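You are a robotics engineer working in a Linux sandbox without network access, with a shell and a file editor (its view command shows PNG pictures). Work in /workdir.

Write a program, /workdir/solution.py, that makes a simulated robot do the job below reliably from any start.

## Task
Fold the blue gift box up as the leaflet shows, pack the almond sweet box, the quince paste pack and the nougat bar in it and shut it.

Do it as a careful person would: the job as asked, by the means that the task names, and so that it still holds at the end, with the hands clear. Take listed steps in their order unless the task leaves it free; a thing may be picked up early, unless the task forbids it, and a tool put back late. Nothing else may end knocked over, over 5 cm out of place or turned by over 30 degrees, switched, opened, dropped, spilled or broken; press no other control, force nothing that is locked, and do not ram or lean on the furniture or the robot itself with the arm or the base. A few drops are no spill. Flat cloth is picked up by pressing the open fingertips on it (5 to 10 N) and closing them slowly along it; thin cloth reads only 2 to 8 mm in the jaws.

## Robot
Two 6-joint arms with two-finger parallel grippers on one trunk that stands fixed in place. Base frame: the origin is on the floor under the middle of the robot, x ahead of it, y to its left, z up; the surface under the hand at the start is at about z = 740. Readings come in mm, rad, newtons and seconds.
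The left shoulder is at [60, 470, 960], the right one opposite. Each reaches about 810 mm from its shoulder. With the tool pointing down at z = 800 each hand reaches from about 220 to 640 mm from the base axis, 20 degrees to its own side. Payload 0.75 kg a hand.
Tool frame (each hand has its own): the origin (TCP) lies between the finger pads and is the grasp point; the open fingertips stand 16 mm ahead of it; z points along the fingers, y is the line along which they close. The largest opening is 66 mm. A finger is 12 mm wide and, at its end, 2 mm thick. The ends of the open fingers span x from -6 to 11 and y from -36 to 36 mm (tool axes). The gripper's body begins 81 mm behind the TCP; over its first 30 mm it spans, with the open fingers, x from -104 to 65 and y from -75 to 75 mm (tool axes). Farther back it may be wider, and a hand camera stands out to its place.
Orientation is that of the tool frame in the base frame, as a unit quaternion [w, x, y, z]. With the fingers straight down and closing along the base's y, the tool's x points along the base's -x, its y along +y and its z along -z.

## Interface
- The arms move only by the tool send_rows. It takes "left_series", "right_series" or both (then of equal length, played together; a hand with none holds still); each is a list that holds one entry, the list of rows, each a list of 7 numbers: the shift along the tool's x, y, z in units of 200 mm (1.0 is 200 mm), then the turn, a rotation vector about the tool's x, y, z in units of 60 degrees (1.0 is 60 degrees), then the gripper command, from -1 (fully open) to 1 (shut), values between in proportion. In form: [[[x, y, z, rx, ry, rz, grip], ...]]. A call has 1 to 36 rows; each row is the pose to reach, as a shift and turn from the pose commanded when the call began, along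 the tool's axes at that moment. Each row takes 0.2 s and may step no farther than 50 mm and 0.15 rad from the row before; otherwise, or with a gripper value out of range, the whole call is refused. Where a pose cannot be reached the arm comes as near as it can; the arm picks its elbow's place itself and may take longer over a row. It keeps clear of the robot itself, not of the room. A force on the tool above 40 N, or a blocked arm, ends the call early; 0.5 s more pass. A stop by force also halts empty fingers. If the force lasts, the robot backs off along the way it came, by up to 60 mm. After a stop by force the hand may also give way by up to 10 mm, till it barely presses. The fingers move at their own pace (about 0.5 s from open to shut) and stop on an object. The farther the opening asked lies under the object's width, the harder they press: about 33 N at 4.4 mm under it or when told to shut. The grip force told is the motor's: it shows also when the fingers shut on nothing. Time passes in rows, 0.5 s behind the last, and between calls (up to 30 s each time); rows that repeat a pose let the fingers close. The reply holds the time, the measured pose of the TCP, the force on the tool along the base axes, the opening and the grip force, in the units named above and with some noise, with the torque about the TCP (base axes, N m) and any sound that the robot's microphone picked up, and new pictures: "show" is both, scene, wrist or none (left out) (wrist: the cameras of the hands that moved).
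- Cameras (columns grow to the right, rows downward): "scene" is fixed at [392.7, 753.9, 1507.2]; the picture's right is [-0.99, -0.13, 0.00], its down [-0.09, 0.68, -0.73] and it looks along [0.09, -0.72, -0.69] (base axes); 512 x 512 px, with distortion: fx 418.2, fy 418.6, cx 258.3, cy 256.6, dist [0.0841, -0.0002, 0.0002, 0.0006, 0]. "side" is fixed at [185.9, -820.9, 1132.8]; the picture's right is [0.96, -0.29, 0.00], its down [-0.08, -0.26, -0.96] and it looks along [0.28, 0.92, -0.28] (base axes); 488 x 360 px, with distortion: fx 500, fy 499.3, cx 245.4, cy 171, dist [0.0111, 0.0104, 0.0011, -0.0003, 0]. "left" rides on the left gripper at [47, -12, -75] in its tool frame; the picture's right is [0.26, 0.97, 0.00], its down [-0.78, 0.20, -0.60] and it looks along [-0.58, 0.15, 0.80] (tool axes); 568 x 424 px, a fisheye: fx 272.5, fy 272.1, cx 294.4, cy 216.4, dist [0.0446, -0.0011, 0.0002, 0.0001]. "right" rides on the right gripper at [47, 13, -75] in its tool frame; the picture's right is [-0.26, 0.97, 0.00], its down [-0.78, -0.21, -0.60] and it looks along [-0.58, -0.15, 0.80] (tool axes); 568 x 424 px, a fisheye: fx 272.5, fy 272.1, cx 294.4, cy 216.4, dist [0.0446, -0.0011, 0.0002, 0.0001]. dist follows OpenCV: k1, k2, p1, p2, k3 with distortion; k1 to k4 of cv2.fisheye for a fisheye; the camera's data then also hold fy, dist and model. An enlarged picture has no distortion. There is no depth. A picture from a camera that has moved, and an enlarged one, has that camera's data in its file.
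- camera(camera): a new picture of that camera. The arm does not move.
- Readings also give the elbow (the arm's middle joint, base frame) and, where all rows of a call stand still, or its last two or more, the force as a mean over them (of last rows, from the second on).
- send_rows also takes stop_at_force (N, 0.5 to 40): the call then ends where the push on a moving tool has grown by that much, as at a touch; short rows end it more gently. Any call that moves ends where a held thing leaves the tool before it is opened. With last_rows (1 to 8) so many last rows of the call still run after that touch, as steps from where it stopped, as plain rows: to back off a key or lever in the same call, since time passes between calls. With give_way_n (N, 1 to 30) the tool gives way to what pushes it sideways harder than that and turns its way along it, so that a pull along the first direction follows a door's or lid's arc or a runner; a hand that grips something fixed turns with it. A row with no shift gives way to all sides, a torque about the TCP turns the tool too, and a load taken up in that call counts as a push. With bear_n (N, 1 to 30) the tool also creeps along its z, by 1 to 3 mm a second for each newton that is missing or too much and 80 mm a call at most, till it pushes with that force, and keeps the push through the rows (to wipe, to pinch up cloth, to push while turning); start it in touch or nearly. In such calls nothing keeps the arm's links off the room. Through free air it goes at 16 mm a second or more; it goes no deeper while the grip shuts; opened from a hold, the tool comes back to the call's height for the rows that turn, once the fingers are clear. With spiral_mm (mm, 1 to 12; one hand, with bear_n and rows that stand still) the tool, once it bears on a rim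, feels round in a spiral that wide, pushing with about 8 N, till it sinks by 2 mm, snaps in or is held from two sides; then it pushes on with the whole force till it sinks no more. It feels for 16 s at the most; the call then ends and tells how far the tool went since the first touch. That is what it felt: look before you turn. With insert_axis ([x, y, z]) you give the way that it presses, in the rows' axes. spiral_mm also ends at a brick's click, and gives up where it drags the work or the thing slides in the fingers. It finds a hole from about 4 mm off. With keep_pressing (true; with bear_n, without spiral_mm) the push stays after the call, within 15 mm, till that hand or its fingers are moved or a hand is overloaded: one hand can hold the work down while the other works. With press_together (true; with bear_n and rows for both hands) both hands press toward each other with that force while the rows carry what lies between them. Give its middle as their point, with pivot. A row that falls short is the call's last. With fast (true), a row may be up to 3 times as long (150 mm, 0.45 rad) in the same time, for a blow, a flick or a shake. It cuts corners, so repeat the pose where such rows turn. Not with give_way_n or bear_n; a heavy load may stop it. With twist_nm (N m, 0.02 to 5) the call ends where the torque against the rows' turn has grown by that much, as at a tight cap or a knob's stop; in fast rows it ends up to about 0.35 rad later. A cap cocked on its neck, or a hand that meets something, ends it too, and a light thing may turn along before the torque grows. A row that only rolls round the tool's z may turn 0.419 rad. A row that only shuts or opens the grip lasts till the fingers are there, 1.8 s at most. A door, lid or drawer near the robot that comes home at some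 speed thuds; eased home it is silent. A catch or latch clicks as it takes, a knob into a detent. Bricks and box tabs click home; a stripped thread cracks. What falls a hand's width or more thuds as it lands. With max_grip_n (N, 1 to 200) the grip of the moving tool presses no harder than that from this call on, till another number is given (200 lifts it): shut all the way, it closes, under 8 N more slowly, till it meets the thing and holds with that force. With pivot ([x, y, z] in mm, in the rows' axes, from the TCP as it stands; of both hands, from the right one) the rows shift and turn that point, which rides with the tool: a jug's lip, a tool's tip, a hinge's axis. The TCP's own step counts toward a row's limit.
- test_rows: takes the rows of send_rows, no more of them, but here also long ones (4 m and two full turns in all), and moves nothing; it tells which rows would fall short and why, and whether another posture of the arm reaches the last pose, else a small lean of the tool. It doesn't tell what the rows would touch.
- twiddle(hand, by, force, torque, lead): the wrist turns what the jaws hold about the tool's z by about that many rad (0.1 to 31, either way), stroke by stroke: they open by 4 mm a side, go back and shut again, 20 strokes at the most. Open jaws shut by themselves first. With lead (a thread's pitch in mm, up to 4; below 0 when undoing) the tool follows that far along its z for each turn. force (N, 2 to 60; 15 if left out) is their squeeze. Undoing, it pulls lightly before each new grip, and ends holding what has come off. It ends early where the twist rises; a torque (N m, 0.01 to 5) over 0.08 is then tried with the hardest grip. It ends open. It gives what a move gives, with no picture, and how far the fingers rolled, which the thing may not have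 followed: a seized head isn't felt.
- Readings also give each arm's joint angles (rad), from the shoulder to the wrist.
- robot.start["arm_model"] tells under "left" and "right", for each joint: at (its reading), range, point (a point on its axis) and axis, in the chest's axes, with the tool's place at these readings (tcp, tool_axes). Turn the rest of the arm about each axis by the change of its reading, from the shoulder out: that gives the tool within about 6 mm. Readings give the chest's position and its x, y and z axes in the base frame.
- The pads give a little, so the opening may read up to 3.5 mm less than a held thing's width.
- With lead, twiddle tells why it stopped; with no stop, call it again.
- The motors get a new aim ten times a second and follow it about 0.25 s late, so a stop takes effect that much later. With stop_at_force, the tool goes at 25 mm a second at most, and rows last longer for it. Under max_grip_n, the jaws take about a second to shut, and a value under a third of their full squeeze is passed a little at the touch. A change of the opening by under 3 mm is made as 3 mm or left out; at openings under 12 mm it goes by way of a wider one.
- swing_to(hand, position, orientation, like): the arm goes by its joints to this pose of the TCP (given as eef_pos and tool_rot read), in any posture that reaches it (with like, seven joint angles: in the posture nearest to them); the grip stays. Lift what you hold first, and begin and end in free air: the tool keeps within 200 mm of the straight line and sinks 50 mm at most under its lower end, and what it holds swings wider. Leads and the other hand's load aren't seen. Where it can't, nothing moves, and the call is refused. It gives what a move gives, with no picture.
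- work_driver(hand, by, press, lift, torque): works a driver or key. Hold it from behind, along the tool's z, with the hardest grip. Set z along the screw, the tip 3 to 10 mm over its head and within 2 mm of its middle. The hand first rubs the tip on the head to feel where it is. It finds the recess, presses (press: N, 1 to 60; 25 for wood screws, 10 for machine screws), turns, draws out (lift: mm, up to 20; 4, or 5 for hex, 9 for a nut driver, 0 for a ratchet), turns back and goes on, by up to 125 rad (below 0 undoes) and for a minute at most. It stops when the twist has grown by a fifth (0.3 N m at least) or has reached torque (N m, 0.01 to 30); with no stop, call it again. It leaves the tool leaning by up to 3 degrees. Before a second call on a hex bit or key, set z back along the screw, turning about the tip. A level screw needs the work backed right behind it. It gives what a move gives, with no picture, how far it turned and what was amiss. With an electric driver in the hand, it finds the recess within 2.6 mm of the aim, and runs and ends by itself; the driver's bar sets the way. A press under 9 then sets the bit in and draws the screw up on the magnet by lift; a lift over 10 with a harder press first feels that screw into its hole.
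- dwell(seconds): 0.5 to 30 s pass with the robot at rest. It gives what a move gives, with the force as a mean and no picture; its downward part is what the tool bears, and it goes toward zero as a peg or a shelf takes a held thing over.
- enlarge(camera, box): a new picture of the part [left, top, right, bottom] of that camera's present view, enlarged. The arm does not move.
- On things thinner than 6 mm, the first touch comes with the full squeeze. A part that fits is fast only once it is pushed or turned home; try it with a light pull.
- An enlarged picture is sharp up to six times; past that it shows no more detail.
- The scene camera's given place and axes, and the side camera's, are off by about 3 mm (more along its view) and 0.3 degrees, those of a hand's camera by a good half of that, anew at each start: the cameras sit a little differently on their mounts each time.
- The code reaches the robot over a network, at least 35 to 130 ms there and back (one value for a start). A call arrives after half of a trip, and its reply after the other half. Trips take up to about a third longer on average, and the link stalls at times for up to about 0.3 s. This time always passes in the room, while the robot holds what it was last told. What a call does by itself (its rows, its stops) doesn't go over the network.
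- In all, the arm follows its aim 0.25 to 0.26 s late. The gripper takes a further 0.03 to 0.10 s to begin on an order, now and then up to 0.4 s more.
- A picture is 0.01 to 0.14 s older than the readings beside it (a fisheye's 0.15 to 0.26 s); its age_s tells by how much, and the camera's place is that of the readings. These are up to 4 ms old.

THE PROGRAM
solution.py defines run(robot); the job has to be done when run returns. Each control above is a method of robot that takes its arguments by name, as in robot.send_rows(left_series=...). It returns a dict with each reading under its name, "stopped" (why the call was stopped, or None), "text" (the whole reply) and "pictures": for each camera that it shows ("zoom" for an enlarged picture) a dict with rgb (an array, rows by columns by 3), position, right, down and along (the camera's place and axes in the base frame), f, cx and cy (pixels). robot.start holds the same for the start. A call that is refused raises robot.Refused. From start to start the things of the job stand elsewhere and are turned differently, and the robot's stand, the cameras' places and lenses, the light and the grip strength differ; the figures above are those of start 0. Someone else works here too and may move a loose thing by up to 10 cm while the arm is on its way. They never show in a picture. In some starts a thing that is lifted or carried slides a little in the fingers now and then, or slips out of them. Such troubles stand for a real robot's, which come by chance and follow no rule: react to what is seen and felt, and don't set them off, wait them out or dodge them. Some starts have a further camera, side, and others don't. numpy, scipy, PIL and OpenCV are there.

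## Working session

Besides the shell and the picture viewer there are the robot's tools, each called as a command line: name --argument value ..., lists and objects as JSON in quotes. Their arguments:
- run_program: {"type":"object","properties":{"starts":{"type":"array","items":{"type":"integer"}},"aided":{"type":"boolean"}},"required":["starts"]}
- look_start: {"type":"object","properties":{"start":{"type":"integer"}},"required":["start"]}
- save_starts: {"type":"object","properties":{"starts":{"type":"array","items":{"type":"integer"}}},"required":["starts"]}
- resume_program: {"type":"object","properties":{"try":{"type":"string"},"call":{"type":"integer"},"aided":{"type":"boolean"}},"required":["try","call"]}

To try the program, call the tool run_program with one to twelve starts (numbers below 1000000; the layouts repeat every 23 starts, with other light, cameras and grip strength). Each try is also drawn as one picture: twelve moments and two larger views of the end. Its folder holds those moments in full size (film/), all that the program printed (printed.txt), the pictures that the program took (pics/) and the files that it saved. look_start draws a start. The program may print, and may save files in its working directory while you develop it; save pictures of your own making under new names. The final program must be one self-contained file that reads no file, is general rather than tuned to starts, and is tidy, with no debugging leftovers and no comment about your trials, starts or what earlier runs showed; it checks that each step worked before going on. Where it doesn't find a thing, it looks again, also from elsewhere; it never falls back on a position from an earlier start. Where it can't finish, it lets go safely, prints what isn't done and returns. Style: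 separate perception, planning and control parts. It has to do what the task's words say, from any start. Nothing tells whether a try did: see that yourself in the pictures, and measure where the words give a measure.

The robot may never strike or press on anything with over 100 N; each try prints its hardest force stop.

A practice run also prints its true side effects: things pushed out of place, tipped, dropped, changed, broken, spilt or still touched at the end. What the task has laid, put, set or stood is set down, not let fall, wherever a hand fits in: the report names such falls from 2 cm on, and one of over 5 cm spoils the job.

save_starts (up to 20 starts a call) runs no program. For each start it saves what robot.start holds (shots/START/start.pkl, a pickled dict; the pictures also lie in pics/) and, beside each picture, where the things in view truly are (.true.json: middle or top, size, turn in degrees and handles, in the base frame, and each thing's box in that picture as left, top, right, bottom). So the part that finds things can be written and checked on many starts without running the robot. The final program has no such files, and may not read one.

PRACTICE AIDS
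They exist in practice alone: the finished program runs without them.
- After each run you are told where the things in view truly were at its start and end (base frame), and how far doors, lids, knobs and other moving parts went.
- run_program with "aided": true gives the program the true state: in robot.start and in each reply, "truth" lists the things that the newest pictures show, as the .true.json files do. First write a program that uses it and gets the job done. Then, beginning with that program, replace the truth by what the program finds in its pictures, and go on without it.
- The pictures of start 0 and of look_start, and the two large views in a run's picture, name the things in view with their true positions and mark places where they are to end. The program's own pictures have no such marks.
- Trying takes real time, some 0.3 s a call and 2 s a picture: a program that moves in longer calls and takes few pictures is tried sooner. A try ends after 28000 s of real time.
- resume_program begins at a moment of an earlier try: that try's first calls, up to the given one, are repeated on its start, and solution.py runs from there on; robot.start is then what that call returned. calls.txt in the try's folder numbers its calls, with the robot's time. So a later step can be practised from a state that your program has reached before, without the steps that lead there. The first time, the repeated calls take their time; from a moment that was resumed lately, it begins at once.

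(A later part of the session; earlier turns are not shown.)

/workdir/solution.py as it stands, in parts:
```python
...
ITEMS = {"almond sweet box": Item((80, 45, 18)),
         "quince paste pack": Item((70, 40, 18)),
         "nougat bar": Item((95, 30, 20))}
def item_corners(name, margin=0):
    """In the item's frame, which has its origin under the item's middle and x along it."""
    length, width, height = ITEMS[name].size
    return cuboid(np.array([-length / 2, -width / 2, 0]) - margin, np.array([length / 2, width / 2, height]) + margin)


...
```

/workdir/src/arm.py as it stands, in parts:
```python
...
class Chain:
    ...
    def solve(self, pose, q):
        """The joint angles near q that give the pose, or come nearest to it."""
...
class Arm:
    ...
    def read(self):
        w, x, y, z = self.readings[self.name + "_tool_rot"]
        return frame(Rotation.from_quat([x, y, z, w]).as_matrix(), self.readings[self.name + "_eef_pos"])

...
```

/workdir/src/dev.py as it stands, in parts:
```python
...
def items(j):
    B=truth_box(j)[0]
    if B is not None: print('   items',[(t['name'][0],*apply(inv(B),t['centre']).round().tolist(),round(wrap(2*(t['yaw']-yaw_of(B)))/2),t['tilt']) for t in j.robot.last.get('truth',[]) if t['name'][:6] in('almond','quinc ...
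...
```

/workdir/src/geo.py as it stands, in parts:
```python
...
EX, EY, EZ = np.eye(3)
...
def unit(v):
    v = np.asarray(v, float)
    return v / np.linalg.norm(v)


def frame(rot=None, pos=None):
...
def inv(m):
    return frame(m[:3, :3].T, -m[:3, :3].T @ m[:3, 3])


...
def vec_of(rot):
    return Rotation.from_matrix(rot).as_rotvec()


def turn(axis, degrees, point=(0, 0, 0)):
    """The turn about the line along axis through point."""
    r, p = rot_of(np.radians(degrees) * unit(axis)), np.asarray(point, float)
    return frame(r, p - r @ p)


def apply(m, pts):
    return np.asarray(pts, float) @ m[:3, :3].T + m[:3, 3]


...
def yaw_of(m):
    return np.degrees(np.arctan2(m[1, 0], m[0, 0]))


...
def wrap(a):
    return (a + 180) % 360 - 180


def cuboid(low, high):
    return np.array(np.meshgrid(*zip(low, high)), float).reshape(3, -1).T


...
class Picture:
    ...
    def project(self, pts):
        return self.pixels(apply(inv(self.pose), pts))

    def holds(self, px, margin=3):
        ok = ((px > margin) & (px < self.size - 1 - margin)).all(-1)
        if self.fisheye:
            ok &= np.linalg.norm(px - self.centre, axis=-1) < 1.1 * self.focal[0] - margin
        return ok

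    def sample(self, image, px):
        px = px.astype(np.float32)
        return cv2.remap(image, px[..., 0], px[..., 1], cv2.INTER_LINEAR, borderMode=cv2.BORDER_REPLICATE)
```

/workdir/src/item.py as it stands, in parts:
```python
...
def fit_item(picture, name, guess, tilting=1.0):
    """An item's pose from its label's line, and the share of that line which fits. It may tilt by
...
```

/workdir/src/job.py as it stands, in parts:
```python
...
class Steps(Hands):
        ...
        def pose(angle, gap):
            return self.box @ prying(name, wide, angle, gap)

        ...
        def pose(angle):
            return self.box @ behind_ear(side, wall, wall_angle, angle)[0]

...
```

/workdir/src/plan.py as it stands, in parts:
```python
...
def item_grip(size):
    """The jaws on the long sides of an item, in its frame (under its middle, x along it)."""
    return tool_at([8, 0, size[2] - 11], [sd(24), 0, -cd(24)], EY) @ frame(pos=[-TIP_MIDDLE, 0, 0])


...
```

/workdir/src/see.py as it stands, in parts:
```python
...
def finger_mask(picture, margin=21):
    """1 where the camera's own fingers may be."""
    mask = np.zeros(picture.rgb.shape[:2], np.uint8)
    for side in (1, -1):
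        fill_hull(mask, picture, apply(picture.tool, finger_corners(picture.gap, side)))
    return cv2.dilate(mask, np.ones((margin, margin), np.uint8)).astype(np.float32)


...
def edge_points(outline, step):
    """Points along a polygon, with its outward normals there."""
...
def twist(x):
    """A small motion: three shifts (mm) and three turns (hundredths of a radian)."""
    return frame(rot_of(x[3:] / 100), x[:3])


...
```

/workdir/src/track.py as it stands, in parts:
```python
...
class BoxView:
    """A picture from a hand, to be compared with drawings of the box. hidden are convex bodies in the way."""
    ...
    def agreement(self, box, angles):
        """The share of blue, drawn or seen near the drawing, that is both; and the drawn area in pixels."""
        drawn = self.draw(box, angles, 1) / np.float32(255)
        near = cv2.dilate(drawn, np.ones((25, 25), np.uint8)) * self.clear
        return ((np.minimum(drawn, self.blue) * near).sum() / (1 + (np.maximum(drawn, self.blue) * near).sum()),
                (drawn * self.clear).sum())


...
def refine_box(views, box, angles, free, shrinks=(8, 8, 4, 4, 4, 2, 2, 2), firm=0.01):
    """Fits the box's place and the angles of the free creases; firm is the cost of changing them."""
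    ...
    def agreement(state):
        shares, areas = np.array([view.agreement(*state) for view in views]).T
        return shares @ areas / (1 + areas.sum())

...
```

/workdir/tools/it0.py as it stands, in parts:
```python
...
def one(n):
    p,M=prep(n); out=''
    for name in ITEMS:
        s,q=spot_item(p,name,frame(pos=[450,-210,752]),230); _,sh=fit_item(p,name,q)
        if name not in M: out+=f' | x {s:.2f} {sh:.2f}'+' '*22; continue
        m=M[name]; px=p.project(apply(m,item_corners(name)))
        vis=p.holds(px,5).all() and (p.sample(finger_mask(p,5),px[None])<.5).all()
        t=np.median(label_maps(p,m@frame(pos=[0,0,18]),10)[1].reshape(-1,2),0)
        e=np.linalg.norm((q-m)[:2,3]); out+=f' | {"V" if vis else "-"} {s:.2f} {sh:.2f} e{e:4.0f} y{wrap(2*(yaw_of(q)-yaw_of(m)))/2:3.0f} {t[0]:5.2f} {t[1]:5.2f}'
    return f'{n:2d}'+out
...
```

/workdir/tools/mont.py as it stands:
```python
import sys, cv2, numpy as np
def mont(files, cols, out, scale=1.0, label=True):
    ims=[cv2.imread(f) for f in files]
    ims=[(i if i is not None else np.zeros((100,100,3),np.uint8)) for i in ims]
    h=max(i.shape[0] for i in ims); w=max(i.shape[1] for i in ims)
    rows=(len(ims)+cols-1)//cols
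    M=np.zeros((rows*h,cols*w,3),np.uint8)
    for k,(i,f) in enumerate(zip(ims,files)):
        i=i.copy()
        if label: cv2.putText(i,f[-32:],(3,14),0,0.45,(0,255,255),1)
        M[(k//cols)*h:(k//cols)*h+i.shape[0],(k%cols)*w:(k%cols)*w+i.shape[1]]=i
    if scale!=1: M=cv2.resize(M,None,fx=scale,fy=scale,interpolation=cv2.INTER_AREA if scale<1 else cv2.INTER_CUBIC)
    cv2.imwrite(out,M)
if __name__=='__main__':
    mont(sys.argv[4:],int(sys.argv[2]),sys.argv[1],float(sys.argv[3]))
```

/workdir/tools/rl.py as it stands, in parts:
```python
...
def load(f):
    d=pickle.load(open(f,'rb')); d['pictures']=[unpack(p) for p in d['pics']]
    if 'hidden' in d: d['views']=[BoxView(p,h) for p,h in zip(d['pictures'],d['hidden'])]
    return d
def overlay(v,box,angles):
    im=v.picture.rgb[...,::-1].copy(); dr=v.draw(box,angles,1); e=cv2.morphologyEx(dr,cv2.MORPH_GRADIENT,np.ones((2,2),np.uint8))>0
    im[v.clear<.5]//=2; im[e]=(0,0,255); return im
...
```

View /workdir/view/m.png

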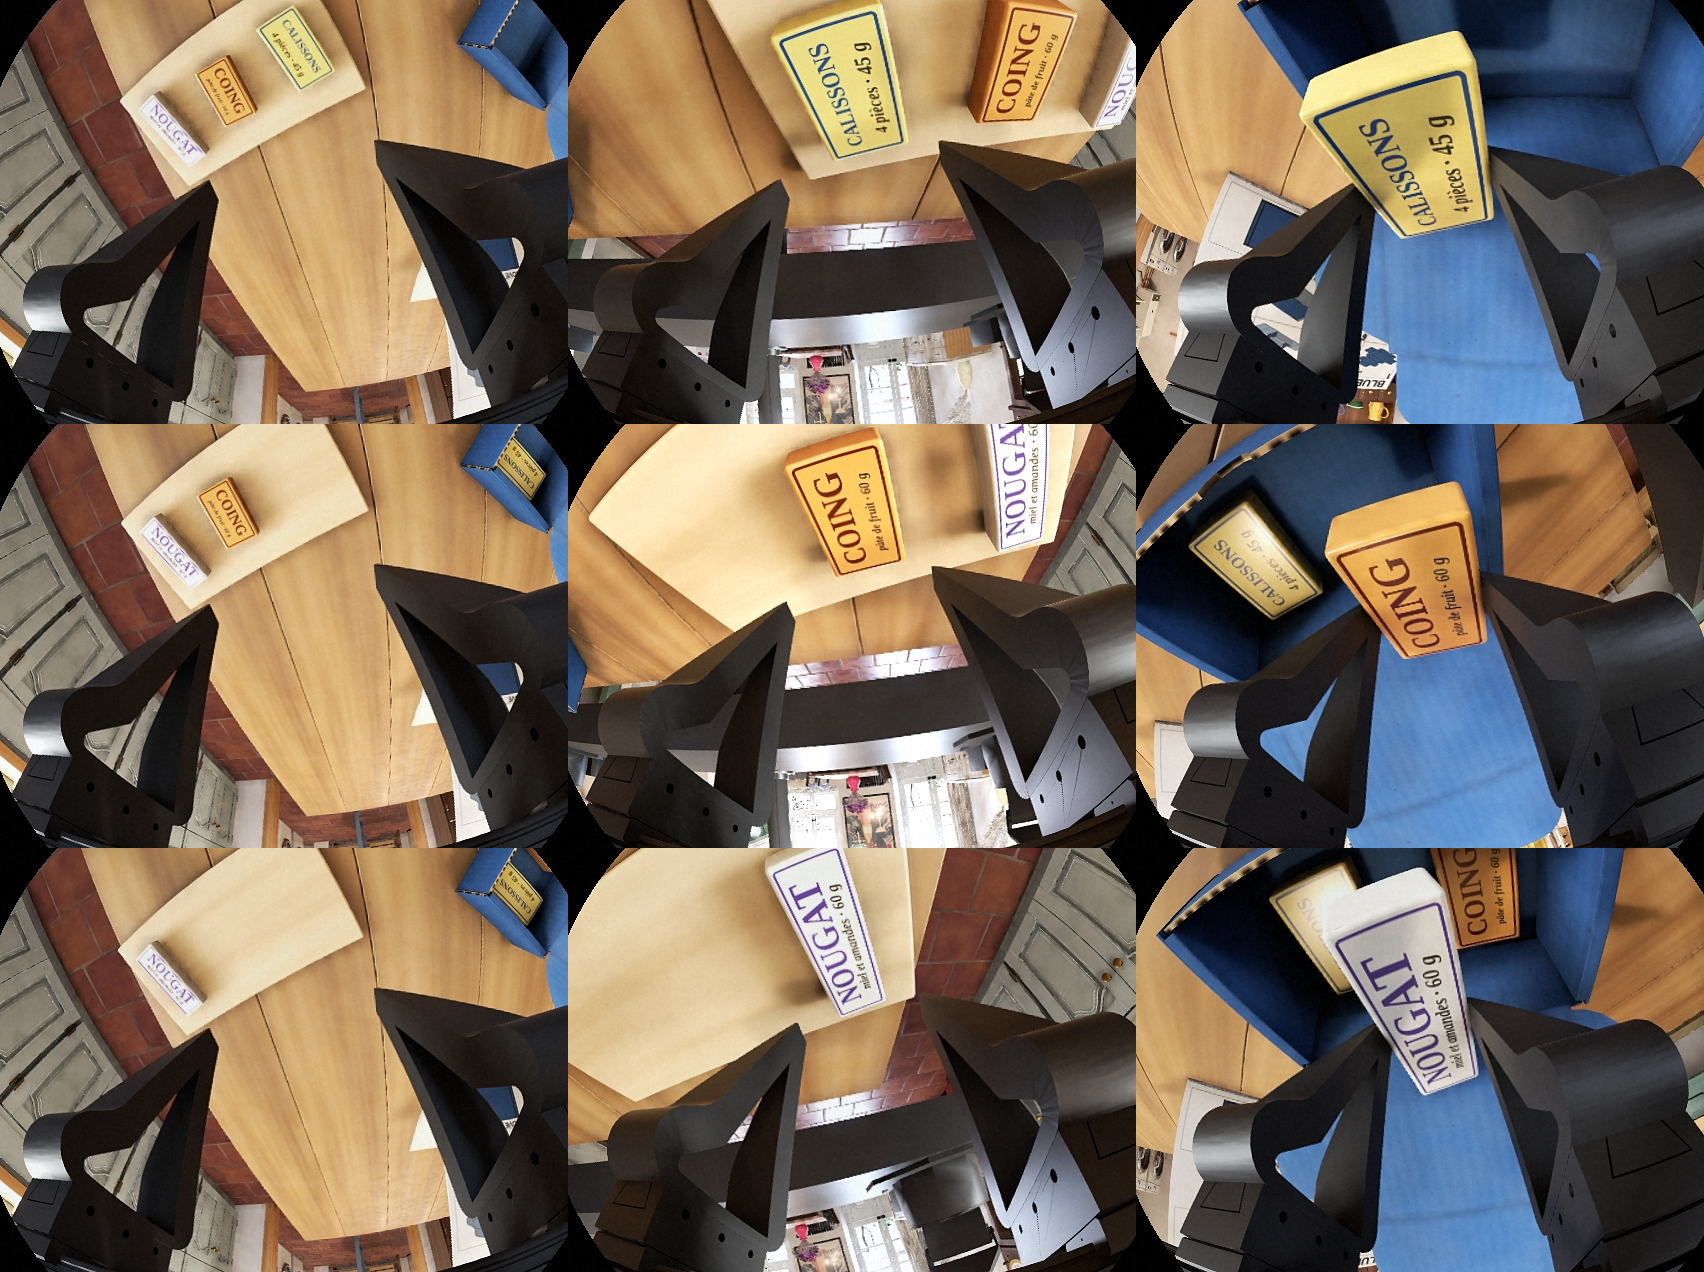

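```bash
cd /workdir; cat > /tmp/v.py <<'E'
exec(open('/workdir/tools/rl.py').read().split("if __name__")[0])
R='/workdir/runs/067_start2/'
rows=[]
for name,fs in zip(ITEMS,(('far_0535','close_0539','hand_0550'),('far_0566','close_0570','hand_0579'),('far_0596','close_0600','hand_0610'))):
    row=[]
    for f in fs:
        d=load(R+f+'.pkl'); p=d['pictures'][0]; size=ITEMS[name].size
        g=p.tool@inv(item_grip(size)) if 'hand' in f else d['items'][name][0]
        t=time.time(); m,sh=fit_item(p,name,g,10 if 'hand' in f else 1); e=inv(g)@m
        print(name,f,round(sh,2),e[:3,3].round(1),np.degrees(vec_of(e[:3,:3])).round(1),round(time.time()-t,2))
        X,Y=np.meshgrid(np.arange(-55,55,.25),np.arange(30,-30,-.25)); px=p.project(apply(m,np.stack([X,Y,0*X+size[2]],-1))); im=p.sample(p.rgb,px); row.append(im[...,::-1])
        L=np.log(im.astype(np.float32)+12); ink=cv2.morphologyEx(L,cv2.MORPH_CLOSE,np.ones((21,21)))-L; ins=(abs(X)<size[0]*.47)&(abs(Y)<size[1]*.43)
        print('    ',ink[ins].mean(0).round(3).tolist(),unit(ink[ins].mean(0)).round(2).tolist())
    rows.append(np.hstack(row))
cv2.imwrite('/workdir/view/m.png',np.vstack(rows))
E
python3 /tmp/v.py
```

```text
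almond sweet box far_0535 1.0 [-0.8 -2.5 -0.1] [-0.   0.   0.5] 0.04
     [0.11599999666213989, 0.1120000034570694, 0.12200000137090683] [0.57, 0.56, 0.6]
almond sweet box close_0539 1.0 [-0.7 -1.9  0.1] [ 0.  -0.   0.3] 0.03
     [0.20499999821186066, 0.17900000512599945, 0.1599999964237213] [0.65, 0.57, 0.51]
almond sweet box hand_0550 0.93 [-1.3 -0.7  0.7] [-1.2  0.5  0.5] 0.03
     [0.21799999475479126, 0.19200000166893005, 0.15600000321865082] [0.66, 0.58, 0.47]
quince paste pack far_0566 0.74 [ 1.5 11.6 39.1] [-0.  -0.   0.5] 0.04
     [0.10999999940395355, 0.17399999499320984, 0.2630000114440918] [0.33, 0.52, 0.79]
quince paste pack close_0570 1.0 [-0.5 -2.4 -0. ] [ 0.  -0.   0.3] 0.03
     [0.1509999930858612, 0.2720000147819519, 0.3919999897480011] [0.3, 0.54, 0.78]
quince paste pack hand_0579 0.97 [ 1.7 -0.4  0.7] [-0.3  0.4 -0.2] 0.03
     [0.16500000655651093, 0.2460000067949295, 0.2849999964237213] [0.4, 0.6, 0.69]
nougat bar far_0596 0.49 [ 0.  -2.2  0.3] [-0.  -0.   0.2] 0.03
     [0.0820000022649765, 0.09000000357627869, 0.07000000029802322] [0.58, 0.64, 0.5]
nougat bar close_0600 1.0 [-0.7 -2.8  0.2] [-0.   0.1  0.4] 0.03
     [0.1809999942779541, 0.21899999678134918, 0.15000000596046448] [0.56, 0.68, 0.47]
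nougat bar hand_0610 0.95 [ 2.7 -2.1  0.7] [-9.5 -1.7 -0.5] 0.05
     [0.22300000488758087, 0.2540000081062317, 0.1850000023841858] [0.58, 0.66, 0.48]
```

View /workdir/view/m.png

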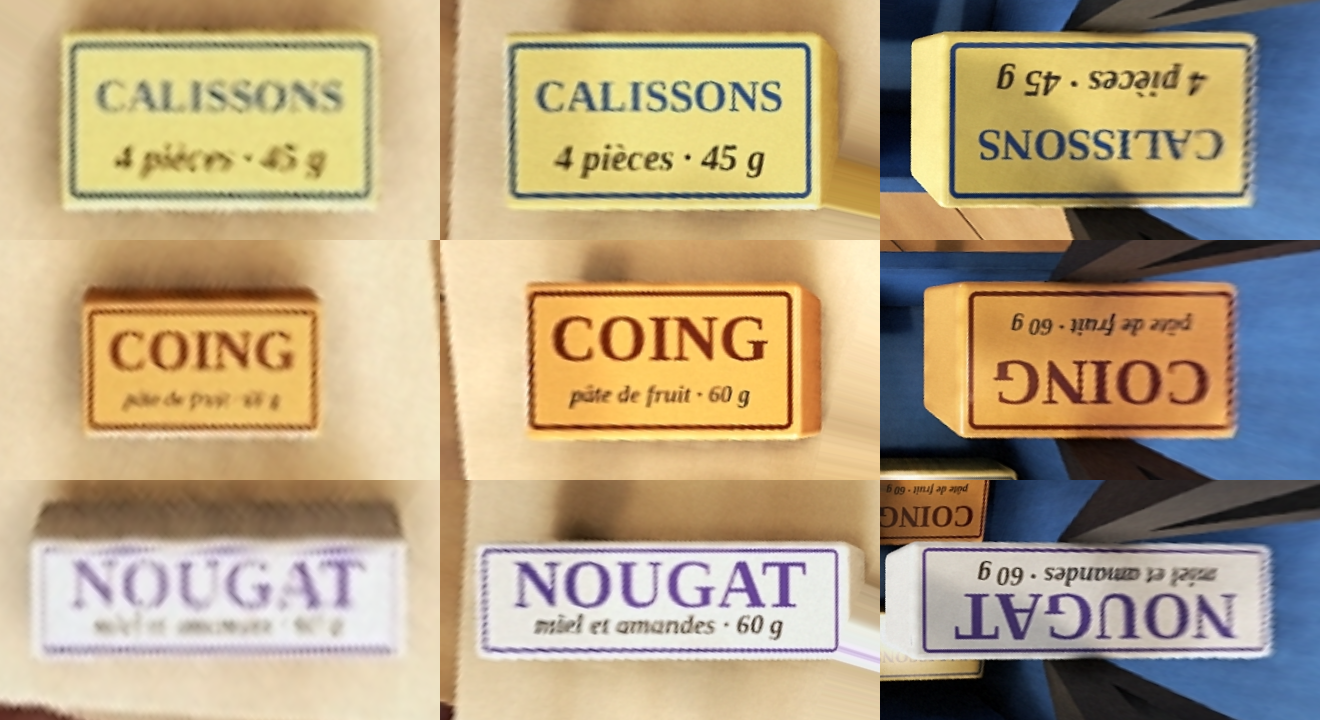

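```bash
cd /workdir; cat > src/item.py <<'E'


# ---------------------------------------------------------------- perception: the sweets
# Each has a label on top: two rows of lettering, as (half length, lower edge, upper edge), inside a dark
# line. tint is log(red / green), log(green / blue) of the label's paper.
Item = namedtuple("Item", "size rows tint")
ITEMS = {"almond sweet box": Item((80, 45, 18), ((31, 2, 10), (26, -13, -7)), (0.05, 0.48)),
         "quince paste pack": Item((70, 40, 18), ((27, 0, 11), (22, -11, -7)), (0.29, 0.65)),
         "nougat bar": Item((95, 30, 20), ((36, -2, 10), (31, -9, -4)), (0.02, 0.0))}
LINE = np.array([0.925, 0.834])  # the shares of an item's length and width that the line encloses


def item_corners(name, margin=0):
    """In the item's frame, which has its origin under the item's middle and x along it."""
    length, width, height = ITEMS[name].size
    return cuboid(np.array([-length / 2, -width / 2, 0]) - margin, np.array([length / 2, width / 2, height]) + margin)


def label_maps(picture, plane, half):
    """What a picture shows on a plane, in millimetres so far round its origin: the strength of fine
    dark strokes, and the tint of what lies between them."""
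    ticks = np.arange(-half, half + 1.0)
    px = picture.project(apply(plane, np.stack([*np.meshgrid(ticks, ticks), np.zeros(2 * ticks.shape)], -1)))
    rgb = picture.sample(cv2.GaussianBlur(picture.rgb.astype(np.float32), (3, 3), 0.5), px) + 12
    paper = cv2.morphologyEx(rgb, cv2.MORPH_CLOSE, np.ones((5, 5)))
    clear = picture.holds(px) & (picture.sample(finger_mask(picture, 5), px) < 0.5)
    return (1 - rgb[..., 1] / paper[..., 1]) * clear, np.log(paper[..., :2] / paper[..., 1:])


def label_pattern(name):
    """How dark the label is, millimetre by millimetre."""
    (length, width, _), rows, _ = ITEMS[name]
    x, y = np.abs(np.arange(-(length // 2), length // 2 + 1)), np.arange(-(width // 2), width // 2 + 1)[:, None]
    outside = np.maximum(x - LINE[0] * length / 2, np.abs(y) - LINE[1] * width / 2)
    pattern = np.clip(1 - np.abs(outside), 0, 1)
    for half, low, high in rows:
        pattern += 0.4 * (x <= half) * (y > low) * (y <= high)
    return cv2.GaussianBlur(pattern.astype(np.float32), (0, 0), 1.2)


def spot_item(picture, name, place, reach, yaws=range(0, 360, 4)):
    """Searches round a place, in the plane of its label, for an item. Returns a score (0 to 1) and its place."""
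    (length, _, height), _, tint = ITEMS[name]
    half, pattern, best = int(reach + 0.6 * length), label_pattern(name), (0, place)
    ink, tints = label_maps(picture, place @ frame(pos=height * EZ), half)
    alike = np.exp(-np.square((cv2.blur(tints, (15, 15)) - tint) / (0.2, 0.4)).sum(-1) / 2)
    maps = np.dstack([cv2.GaussianBlur(ink, (0, 0), 1.2), 0.4 + 0.6 * alike]).astype(np.float32)
    size, (y, x) = pattern.shape[::-1], np.array(pattern.shape) // 2
    for yaw in yaws:
        ink, alike = cv2.split(cv2.warpAffine(maps, cv2.getRotationMatrix2D((half, half), yaw, 1), maps.shape[:2]))
        spread = np.sqrt(np.abs(cv2.blur(ink ** 2, size) - cv2.blur(ink, size) ** 2) + 0.015 ** 2)
        match = cv2.matchTemplate(ink, (pattern - pattern.mean()) / pattern.std() / pattern.size, cv2.TM_CCORR)
        _, score, _, at = cv2.minMaxLoc(match * (alike / spread)[y:-y, x:-x])
        if score > best[0]:
            best = (score, place @ turn(EZ, yaw) @ frame(pos=[at[0] + x - half, at[1] + y - half, 0]))
    return best


def fit_item(picture, name, guess, tilting=1.0):
    """An item's pose from its label's line, and the share of that line which fits. It may tilt by
    about so many degrees from the guess."""
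    length, width, height = ITEMS[name].size
    x, y = LINE * (length, width) / 2
    points, normals = map(np.array, zip(*edge_points(np.array([(x, y), (-x, y), (-x, -y), (x, -y)]), 2.5)))
    straight = (np.abs(points) < (x - 2, y - 2)).any(1)
    points, normals = (np.c_[a[straight], np.zeros(straight.sum())] for a in (points, normals))
    green, hidden = picture.rgb[..., 1].astype(np.float32) + 12, finger_mask(picture, 1)
    label, spread = guess @ frame(pos=height * EZ), np.array([10, 10, 5, 1.75 * tilting, 1.75 * tilting, 15])
    state, t, eye = np.zeros(6), np.arange(-9, 9.01, 0.25), picture.pose[:3, 3]
    for reach in (5, 4, 3, 2, 1.5):
        lines = apply(label @ twist(state), points[:, None] + t[:, None] * normals[:, None])
        px = picture.project(lines)
        value = cv2.GaussianBlur(picture.sample(green, px), (5, 1), 1)
        ink = 1 - value / cv2.morphologyEx(value, cv2.MORPH_CLOSE, np.ones((1, 15)))
        peaks = (ink > 0.1) & (ink >= cv2.dilate(ink, np.ones((1, 7)))) & (np.abs(t) <= reach)
        merit = np.where(peaks, np.minimum(ink, 0.3) - 0.03 * np.abs(t - 1), -1)
        i, k = np.arange(len(points)), np.argmax(merit, axis=1)
        showing = picture.holds(px[i, k]) & (picture.sample(hidden, px)[i, k] < 0.5)
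        found = peaks[i, k] & showing

        def misfit(s):
            back = inv(label @ twist(s))
            start, ways = apply(back, eye), (lines[i, k][found] - eye) @ back[:3, :3].T
            return ((start - ways * start[2] / ways[:, 2:] - points[found]) * normals[found]).sum(1)

        for _ in range(4):
            r = misfit(state)
            jac = np.stack([(misfit(state + 0.01 * e) - r) / 0.01 for e in np.eye(6)], 1)
            w = 1 / (1 + (r / (reach / 4)) ** 2)
            state = state - np.linalg.solve(jac.T @ (jac * w[:, None]) + np.diag(spread ** -2.0),
                                            jac.T @ (w * r) + state / spread ** 2)
    fitting = (np.abs(misfit(state)) < 0.7).sum()
    return label @ twist(state) @ frame(pos=-height * EZ), fitting / max(showing.sum(), 0.7 * len(points))
E
python3 - <<'E'
s=open('/workdir/tools/it0.py').read()
s=s.replace("y{wrap(2*(yaw_of(q)-yaw_of(m)))/2:3.0f} {t[0]:5.2f} {t[1]:5.2f}","y{wrap(yaw_of(q)-yaw_of(m)):4.0f} t{spot_item(p,name,m,6,(-4,0,4,176,180,184))[0]:.2f}")
open('/workdir/tools/it0.py','w').write(s)
E
cat tools/lib.py | head -20; python3 tools/it0.py; python3 /tmp/v.py | grep -v '^    '
```

```text
"""exec the parts into one namespace + clearance model (dev only)"""
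import os,pickle
for _f in ('geo','see','track','item','arm','plan'):
    if os.path.exists(f'/workdir/src/{_f}.py'): exec(compile(open(f'/workdir/src/{_f}.py').read(),_f,'exec'))
np.set_printoptions(precision=1,suppress=True,linewidth=200)
ST=pickle.load(open('/workdir/shots/0/start.pkl','rb'))
CH={h:Chain(ST['arm_model'][h],np.array([0,0,960.])) for h in HANDS}
def _box(x,y,z,d=6):
    g=[np.linspace(a,b,max(2,int((b-a)/d)+1)) for a,b in(x,y,z)]; P=np.stack(np.meshgrid(*g),-1).reshape(-1,3)
    return P[((P==P.min(0))|(P==P.max(0))).any(1)]
def _finger():
    P=[]
    for z in np.arange(16,-73,-3.):
        w=np.interp(z,[-72,-48,16],[27,27,6]); t=np.interp(z,[-72,-35,16],[25,24,1.8])
        c=np.interp(z,[-48,16],[0,2.6])
        for x in np.linspace(-w,w,max(3,int(w/2))): P+=[(x+c,0,z),(x+c,t,z)]
        for y in np.linspace(0,t,max(2,int(t/4))): P+=[(w+c,y,z),(c-w,y,z)]
    return np.array(P)
_F=_finger(); _a=np.linspace(0,6.28,20)
_W=np.array([(36*np.cos(a),36*np.sin(a),z) for a in _a for z in np.arange(-96,-240,-10)])
 0 | V 0.59 0.26 e   3 y  -2 t0.54 | V 0.56 0.57 e   2 y  -1 t0.59 | - 0.34 0.11 e  29 y   1 t0.28
 1 | - 0.52 0.01 e   2 y   2 t0.46 | V 0.48 0.16 e   1 y  -1 t0.52 | V 0.38 0.00 e 413 y -27 t0.34
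 2 | V 0.74 1.00 e   1 y   2 t0.74 | V 0.64 1.00 e   1 y  -1 t0.68 | V 0.61 0.26 e   1 y   1 t0.60
 3 | V 0.47 0.33 e   1 y   2 t0.50 | V 0.58 0.62 e   1 y  -1 t0.62 | - 0.42 0.09 e   2 y   1 t0.42
 4 | V 0.62 0.81 e   2 y   2 t0.64 | V 0.58 0.41 e   1 y  -1 t0.60 | V 0.44 0.00 e   1 y   1 t0.42
 5 | V 0.56 0.61 e   1 y   2 t0.57 | V 0.62 0.82 e   2 y  -1 t0.63 | - 0.36 0.09 e 297 y -99 t0.17
 6 | - 0.51 0.50 e   1 y   2 t0.55 | V 0.49 0.25 e   0 y  -1 t0.51 | V 0.44 0.00 e   1 y   1 t0.44
 7 | V 0.52 0.38 e   2 y  -1 t0.51 | V 0.63 0.59 e   1 y   0 t0.63 | V 0.55 0.20 e   2 y   2 t0.54
 8 | V 0.60 0.62 e   1 y   0 t0.62 | V 0.68 0.87 e   2 y   1 t0.71 | V 0.55 0.18 e   2 y  -1 t0.56
 9 | V 0.70 0.90 e   1 y   1 t0.66 | V 0.62 0.69 e   1 y   2 t0.61 | V 0.58 0.07 e   1 y   0 t0.57
10 | V 0.63 0.61 e   2 y   0 t0.63 | V 0.59 0.53 e   2 y   1 t0.60 | V 0.56 0.22 e   1 y  -1 t0.55
11 | V 0.66 0.93 e   0 y   1 t0.67 | V 0.62 0.87 e   1 y   2 t0.65 | V 0.54 0.09 e   1 y   0 t0.54
12 | V 0.54 0.25 e   1 y   1 t0.54 | V 0.62 0.57 e   1 y   2 t0.65 | V 0.56 0.40 e   2 y   0 t0.55
13 | V 0.50 0.47 e   2 y   2 t0.51 | V 0.72 0.90 e   2 y  -1 t0.70 | - 0.60 0.28 e   2 y   1 t0.59
14 | x 0.39 0.03                       | V 0.52 0.07 e  22 y 169 t0.44 | V 0.41 0.18 e   9 y 171 t0.40
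15 | V 0.58 0.54 e   2 y  -1 t0.59 | V 0.69 0.75 e   1 y   0 t0.67 | V 0.56 0.13 e   0 y  -2 t0.57
16 | V 0.56 0.51 e   1 y   1 t0.57 | V 0.63 0.59 e   1 y  -2 t0.63 | V 0.56 0.02 e   1 y   0 t0.56
17 | V 0.66 0.93 e   1 y   1 t0.66 | V 0.65 0.97 e   2 y  -2 t0.67 | V 0.62 0.76 e   2 y   0 t0.62
18 | - 0.43 0.00 e  22 y   1 t0.39 | V 0.62 0.71 e   1 y  -2 t0.65 | V 0.54 0.04 e   3 y   0 t0.53
19 | V 0.49 0.04 e  21 y-177 t0.50 | V 0.61 0.40 e   1 y   0 t0.60 | V 0.54 0.39 e   1 y   2 t0.55
20 | V 0.47 0.07 e   1 y   1 t0.47 | V 0.54 0.41 e   1 y   2 t0.57 | V 0.54 0.39 e   1 y   0 t0.54
21 | V 0.44 0.00 e   1 y   2 t0.44 | V 0.60 0.41 e   1 y  -1 t0.62 | V 0.55 0.24 e   3 y   1 t0.56
22 | V 0.59 0.56 e   1 y   1 t0.60 | V 0.62 0.43 e   1 y  -2 t0.63 | V 0.50 0.05 e   2 y   0 t0.48
41.08050560951233
almond sweet box far_0535 1.0 [-0.8 -2.5 -0.1] [-0.   0.   0.5] 0.01
almond sweet box close_0539 1.0 [-0.7 -1.9  0.1] [ 0.  -0.   0.3] 0.02
almond sweet box hand_0550 0.93 [-1.3 -0.7  0.7] [-1.2  0.5  0.5] 0.02
quince paste pack far_0566 1.0 [-0.4 -2.5 -0.3] [-0.  -0.   0.6] 0.01
quince paste pack close_0570 1.0 [-0.5 -2.4 -0. ] [ 0.  -0.   0.3] 0.01
quince paste pack hand_0579 0.97 [ 1.7 -0.4  0.7] [-0.3  0.4 -0.2] 0.01
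nougat bar far_0596 0.49 [ 0.  -2.1  0.5] [-0.  -0.   0.2] 0.01
nougat bar close_0600 1.0 [-0.7 -2.8  0.2] [-0.   0.1  0.4] 0.01
nougat bar hand_0610 0.89 [ 1.7 -0.1  0.7] [-3.  -0.7 -0.6] 0.01
```

```bash
cd /workdir; cat >> src/item.py <<'E'


def locate_item(picture, name, guesses, reach, yaws=range(0, 360, 4), tilting=1.0):
    """An item's pose from a near view, or None if it is not within reach of any of the guesses."""
    score, place = max((spot_item(picture, name, guess, reach, yaws) for guess in guesses), key=lambda found: found[0])
    if place[:3, 0] @ guesses[0][:3, 0] < 0:
        place = place @ turn(EZ, 180)
    pose, share = fit_item(picture, name, place, tilting)
    note("   item", name[0], "%.2f %.2f" % (score, share))
    return pose if score > 0.42 and share > 0.6 else None
E
cat > /tmp/v.py <<'E'
exec(open('/workdir/tools/rl.py').read().split("if __name__")[0])
def note(*a): print(*a,end=' ')
R='/workdir/runs/067_start2/'
for name,fs in zip(ITEMS,(('far_0535','close_0539','hand_0550'),('far_0566','close_0570','hand_0579'),('far_0596','close_0600','hand_0610'))):
    for f in fs:
        d=load(R+f+'.pkl'); p=d['pictures'][0]; size=ITEMS[name].size
        g=p.tool@inv(item_grip(size)) if 'hand' in f else d['items'][name][0]
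        print(f,end=' ')
        for n in ITEMS:
            t=time.time(); m=locate_item(p,n,[g],25 if 'hand' in f else 110,tilting=10 if 'hand' in f else 1); print(None if m is None else (inv(g)@m)[:3,3].round(),end=' |')
        print(round(time.time()-t,2))
        if 'hand' in f:
            L=load(R+'look_0531.pkl'); A={**L['out'][1]}; B=L['out'][0]; held=apply(p.tool@inv(item_grip(size)),item_corners(name,4))
            v=BoxView(p,[held]+[apply(m,item_corners(k,3)) for k,(m,_) in d['items'].items() if k!=name])
            for b0 in (B,d['box']):
                b,a=refine_box([v],b0,A,['lid'],(8,8,4,4,2,2)); print('    box',np.r_[(inv(d['box'])@b0)[:2,3]],'->',np.r_[(inv(d['box'])@b)[:2,3],yaw_of(inv(d['box'])@b)],v.agreement(b0,A),v.agreement(b,a))
            cv2.imwrite(f'/workdir/view/{name[0]}.png',overlay(v,b,a))
for f in('look_0562','look_0592','look_0623','look_0642'):
    d=load(R+f+'.pkl')
    for p in d['pictures']:
        print(f,end=' ')
        for n in ITEMS:
            m=locate_item(p,n,[d['box']@frame(pos=[0,0,3])],60); print(None if m is None else (inv(d['box'])@m)[:3,3].round(),end=' |')
        print()
E
python3 /tmp/v.py; python3 tools/mont.py view/m.png 3 1 view/a.png view/q.png view/n.png
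```

```text
far_0535    item a 0.74 1.00 [-1. -2. -0.] |   item q 0.66 1.00 [ -5. -90.  -1.] |   item n 0.37 0.26 None |0.33
close_0539    item a 0.83 1.00 [-1. -2.  0.] |   item q 0.74 1.00 [ -5. -89.  -1.] |   item n 0.37 0.07 None |0.32
hand_0550    item a 0.74 0.93 [-1. -1.  1.] |   item q 0.37 0.14 None |   item n 0.35 0.18 None |0.11
    box [6.9 0.2] -> [-3.  -1.   1.6] (np.float32(0.9834547), np.float32(51905.316)) (np.float32(0.99740833), np.float32(52802.336))
    box [0. 0.] -> [-3.1 -1.   1.7] (np.float32(0.98892176), np.float32(52514.34)) (np.float32(0.9974128), np.float32(52831.336))
far_0566    item a 0.38 0.01 None |   item q 0.68 1.00 [-0. -3. -1.] |   item n 0.55 0.40 None |0.31
close_0570    item a 0.36 0.00 None |   item q 0.71 1.00 [-1. -2. -0.] |   item n 0.56 1.00 [  8. -82.  -0.] |0.3
hand_0579    item a 0.28 0.08 None |   item q 0.68 0.97 [ 2. -0.  1.] |   item n 0.42 0.14 None |0.1
    box [6.9 0.2] -> [ 4.2 -0.7 -0.8] (np.float32(0.8926539), np.float32(38446.266)) (np.float32(0.96213883), np.float32(39082.39))
    box [0. 0.] -> [ 4.3 -0.5 -0.5] (np.float32(0.92179704), np.float32(40313.938)) (np.float32(0.962908), np.float32(38966.953))
far_0596    item a 0.37 0.00 None |   item q 0.43 0.01 None |   item n 0.56 0.51 None |0.29
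close_0600    item a 0.34 0.16 None |   item q 0.31 0.03 None |   item n 0.65 1.00 [-1. -3.  0.] |0.31
hand_0610    item a 0.24 0.20 None |   item q 0.28 0.29 None |   item n 0.59 0.91 [2. 0. 1.] |0.1
    box [6.9 0.2] -> [ 6.1 -1.3 -2.2] (np.float32(0.9456541), np.float32(36098.61)) (np.float32(0.96318185), np.float32(36423.75))
    box [0. 0.] -> [ 4.6 -0.6  1.7] (np.float32(0.9504621), np.float32(37971.94)) (np.float32(0.96788555), np.float32(36059.523))
look_0562    item a 0.52 0.14 None |   item q 0.42 0.04 None |   item n 0.37 0.15 None |
look_0562    item a 0.46 0.06 None |   item q 0.38 0.06 None |   item n 0.33 0.04 None |
look_0592    item a 0.50 0.12 None |   item q 0.59 0.41 None |   item n 0.36 0.01 None |
look_0592    item a 0.47 0.09 None |   item q 0.51 0.25 None |   item n 0.35 0.05 None |
look_0623    item a 0.51 0.14 None |   item q 0.61 0.41 None |   item n 0.53 0.37 None |
look_0623    item a 0.51 0.04 None |   item q 0.43 0.18 None |   item n 0.56 0.04 None |
look_0642    item a 0.51 0.40 None |   item q 0.59 0.34 None |   item n 0.45 0.38 None |
look_0642    item a 0.54 0.12 None |   item q 0.59 0.37 None |   item n 0.55 0.37 None |
```

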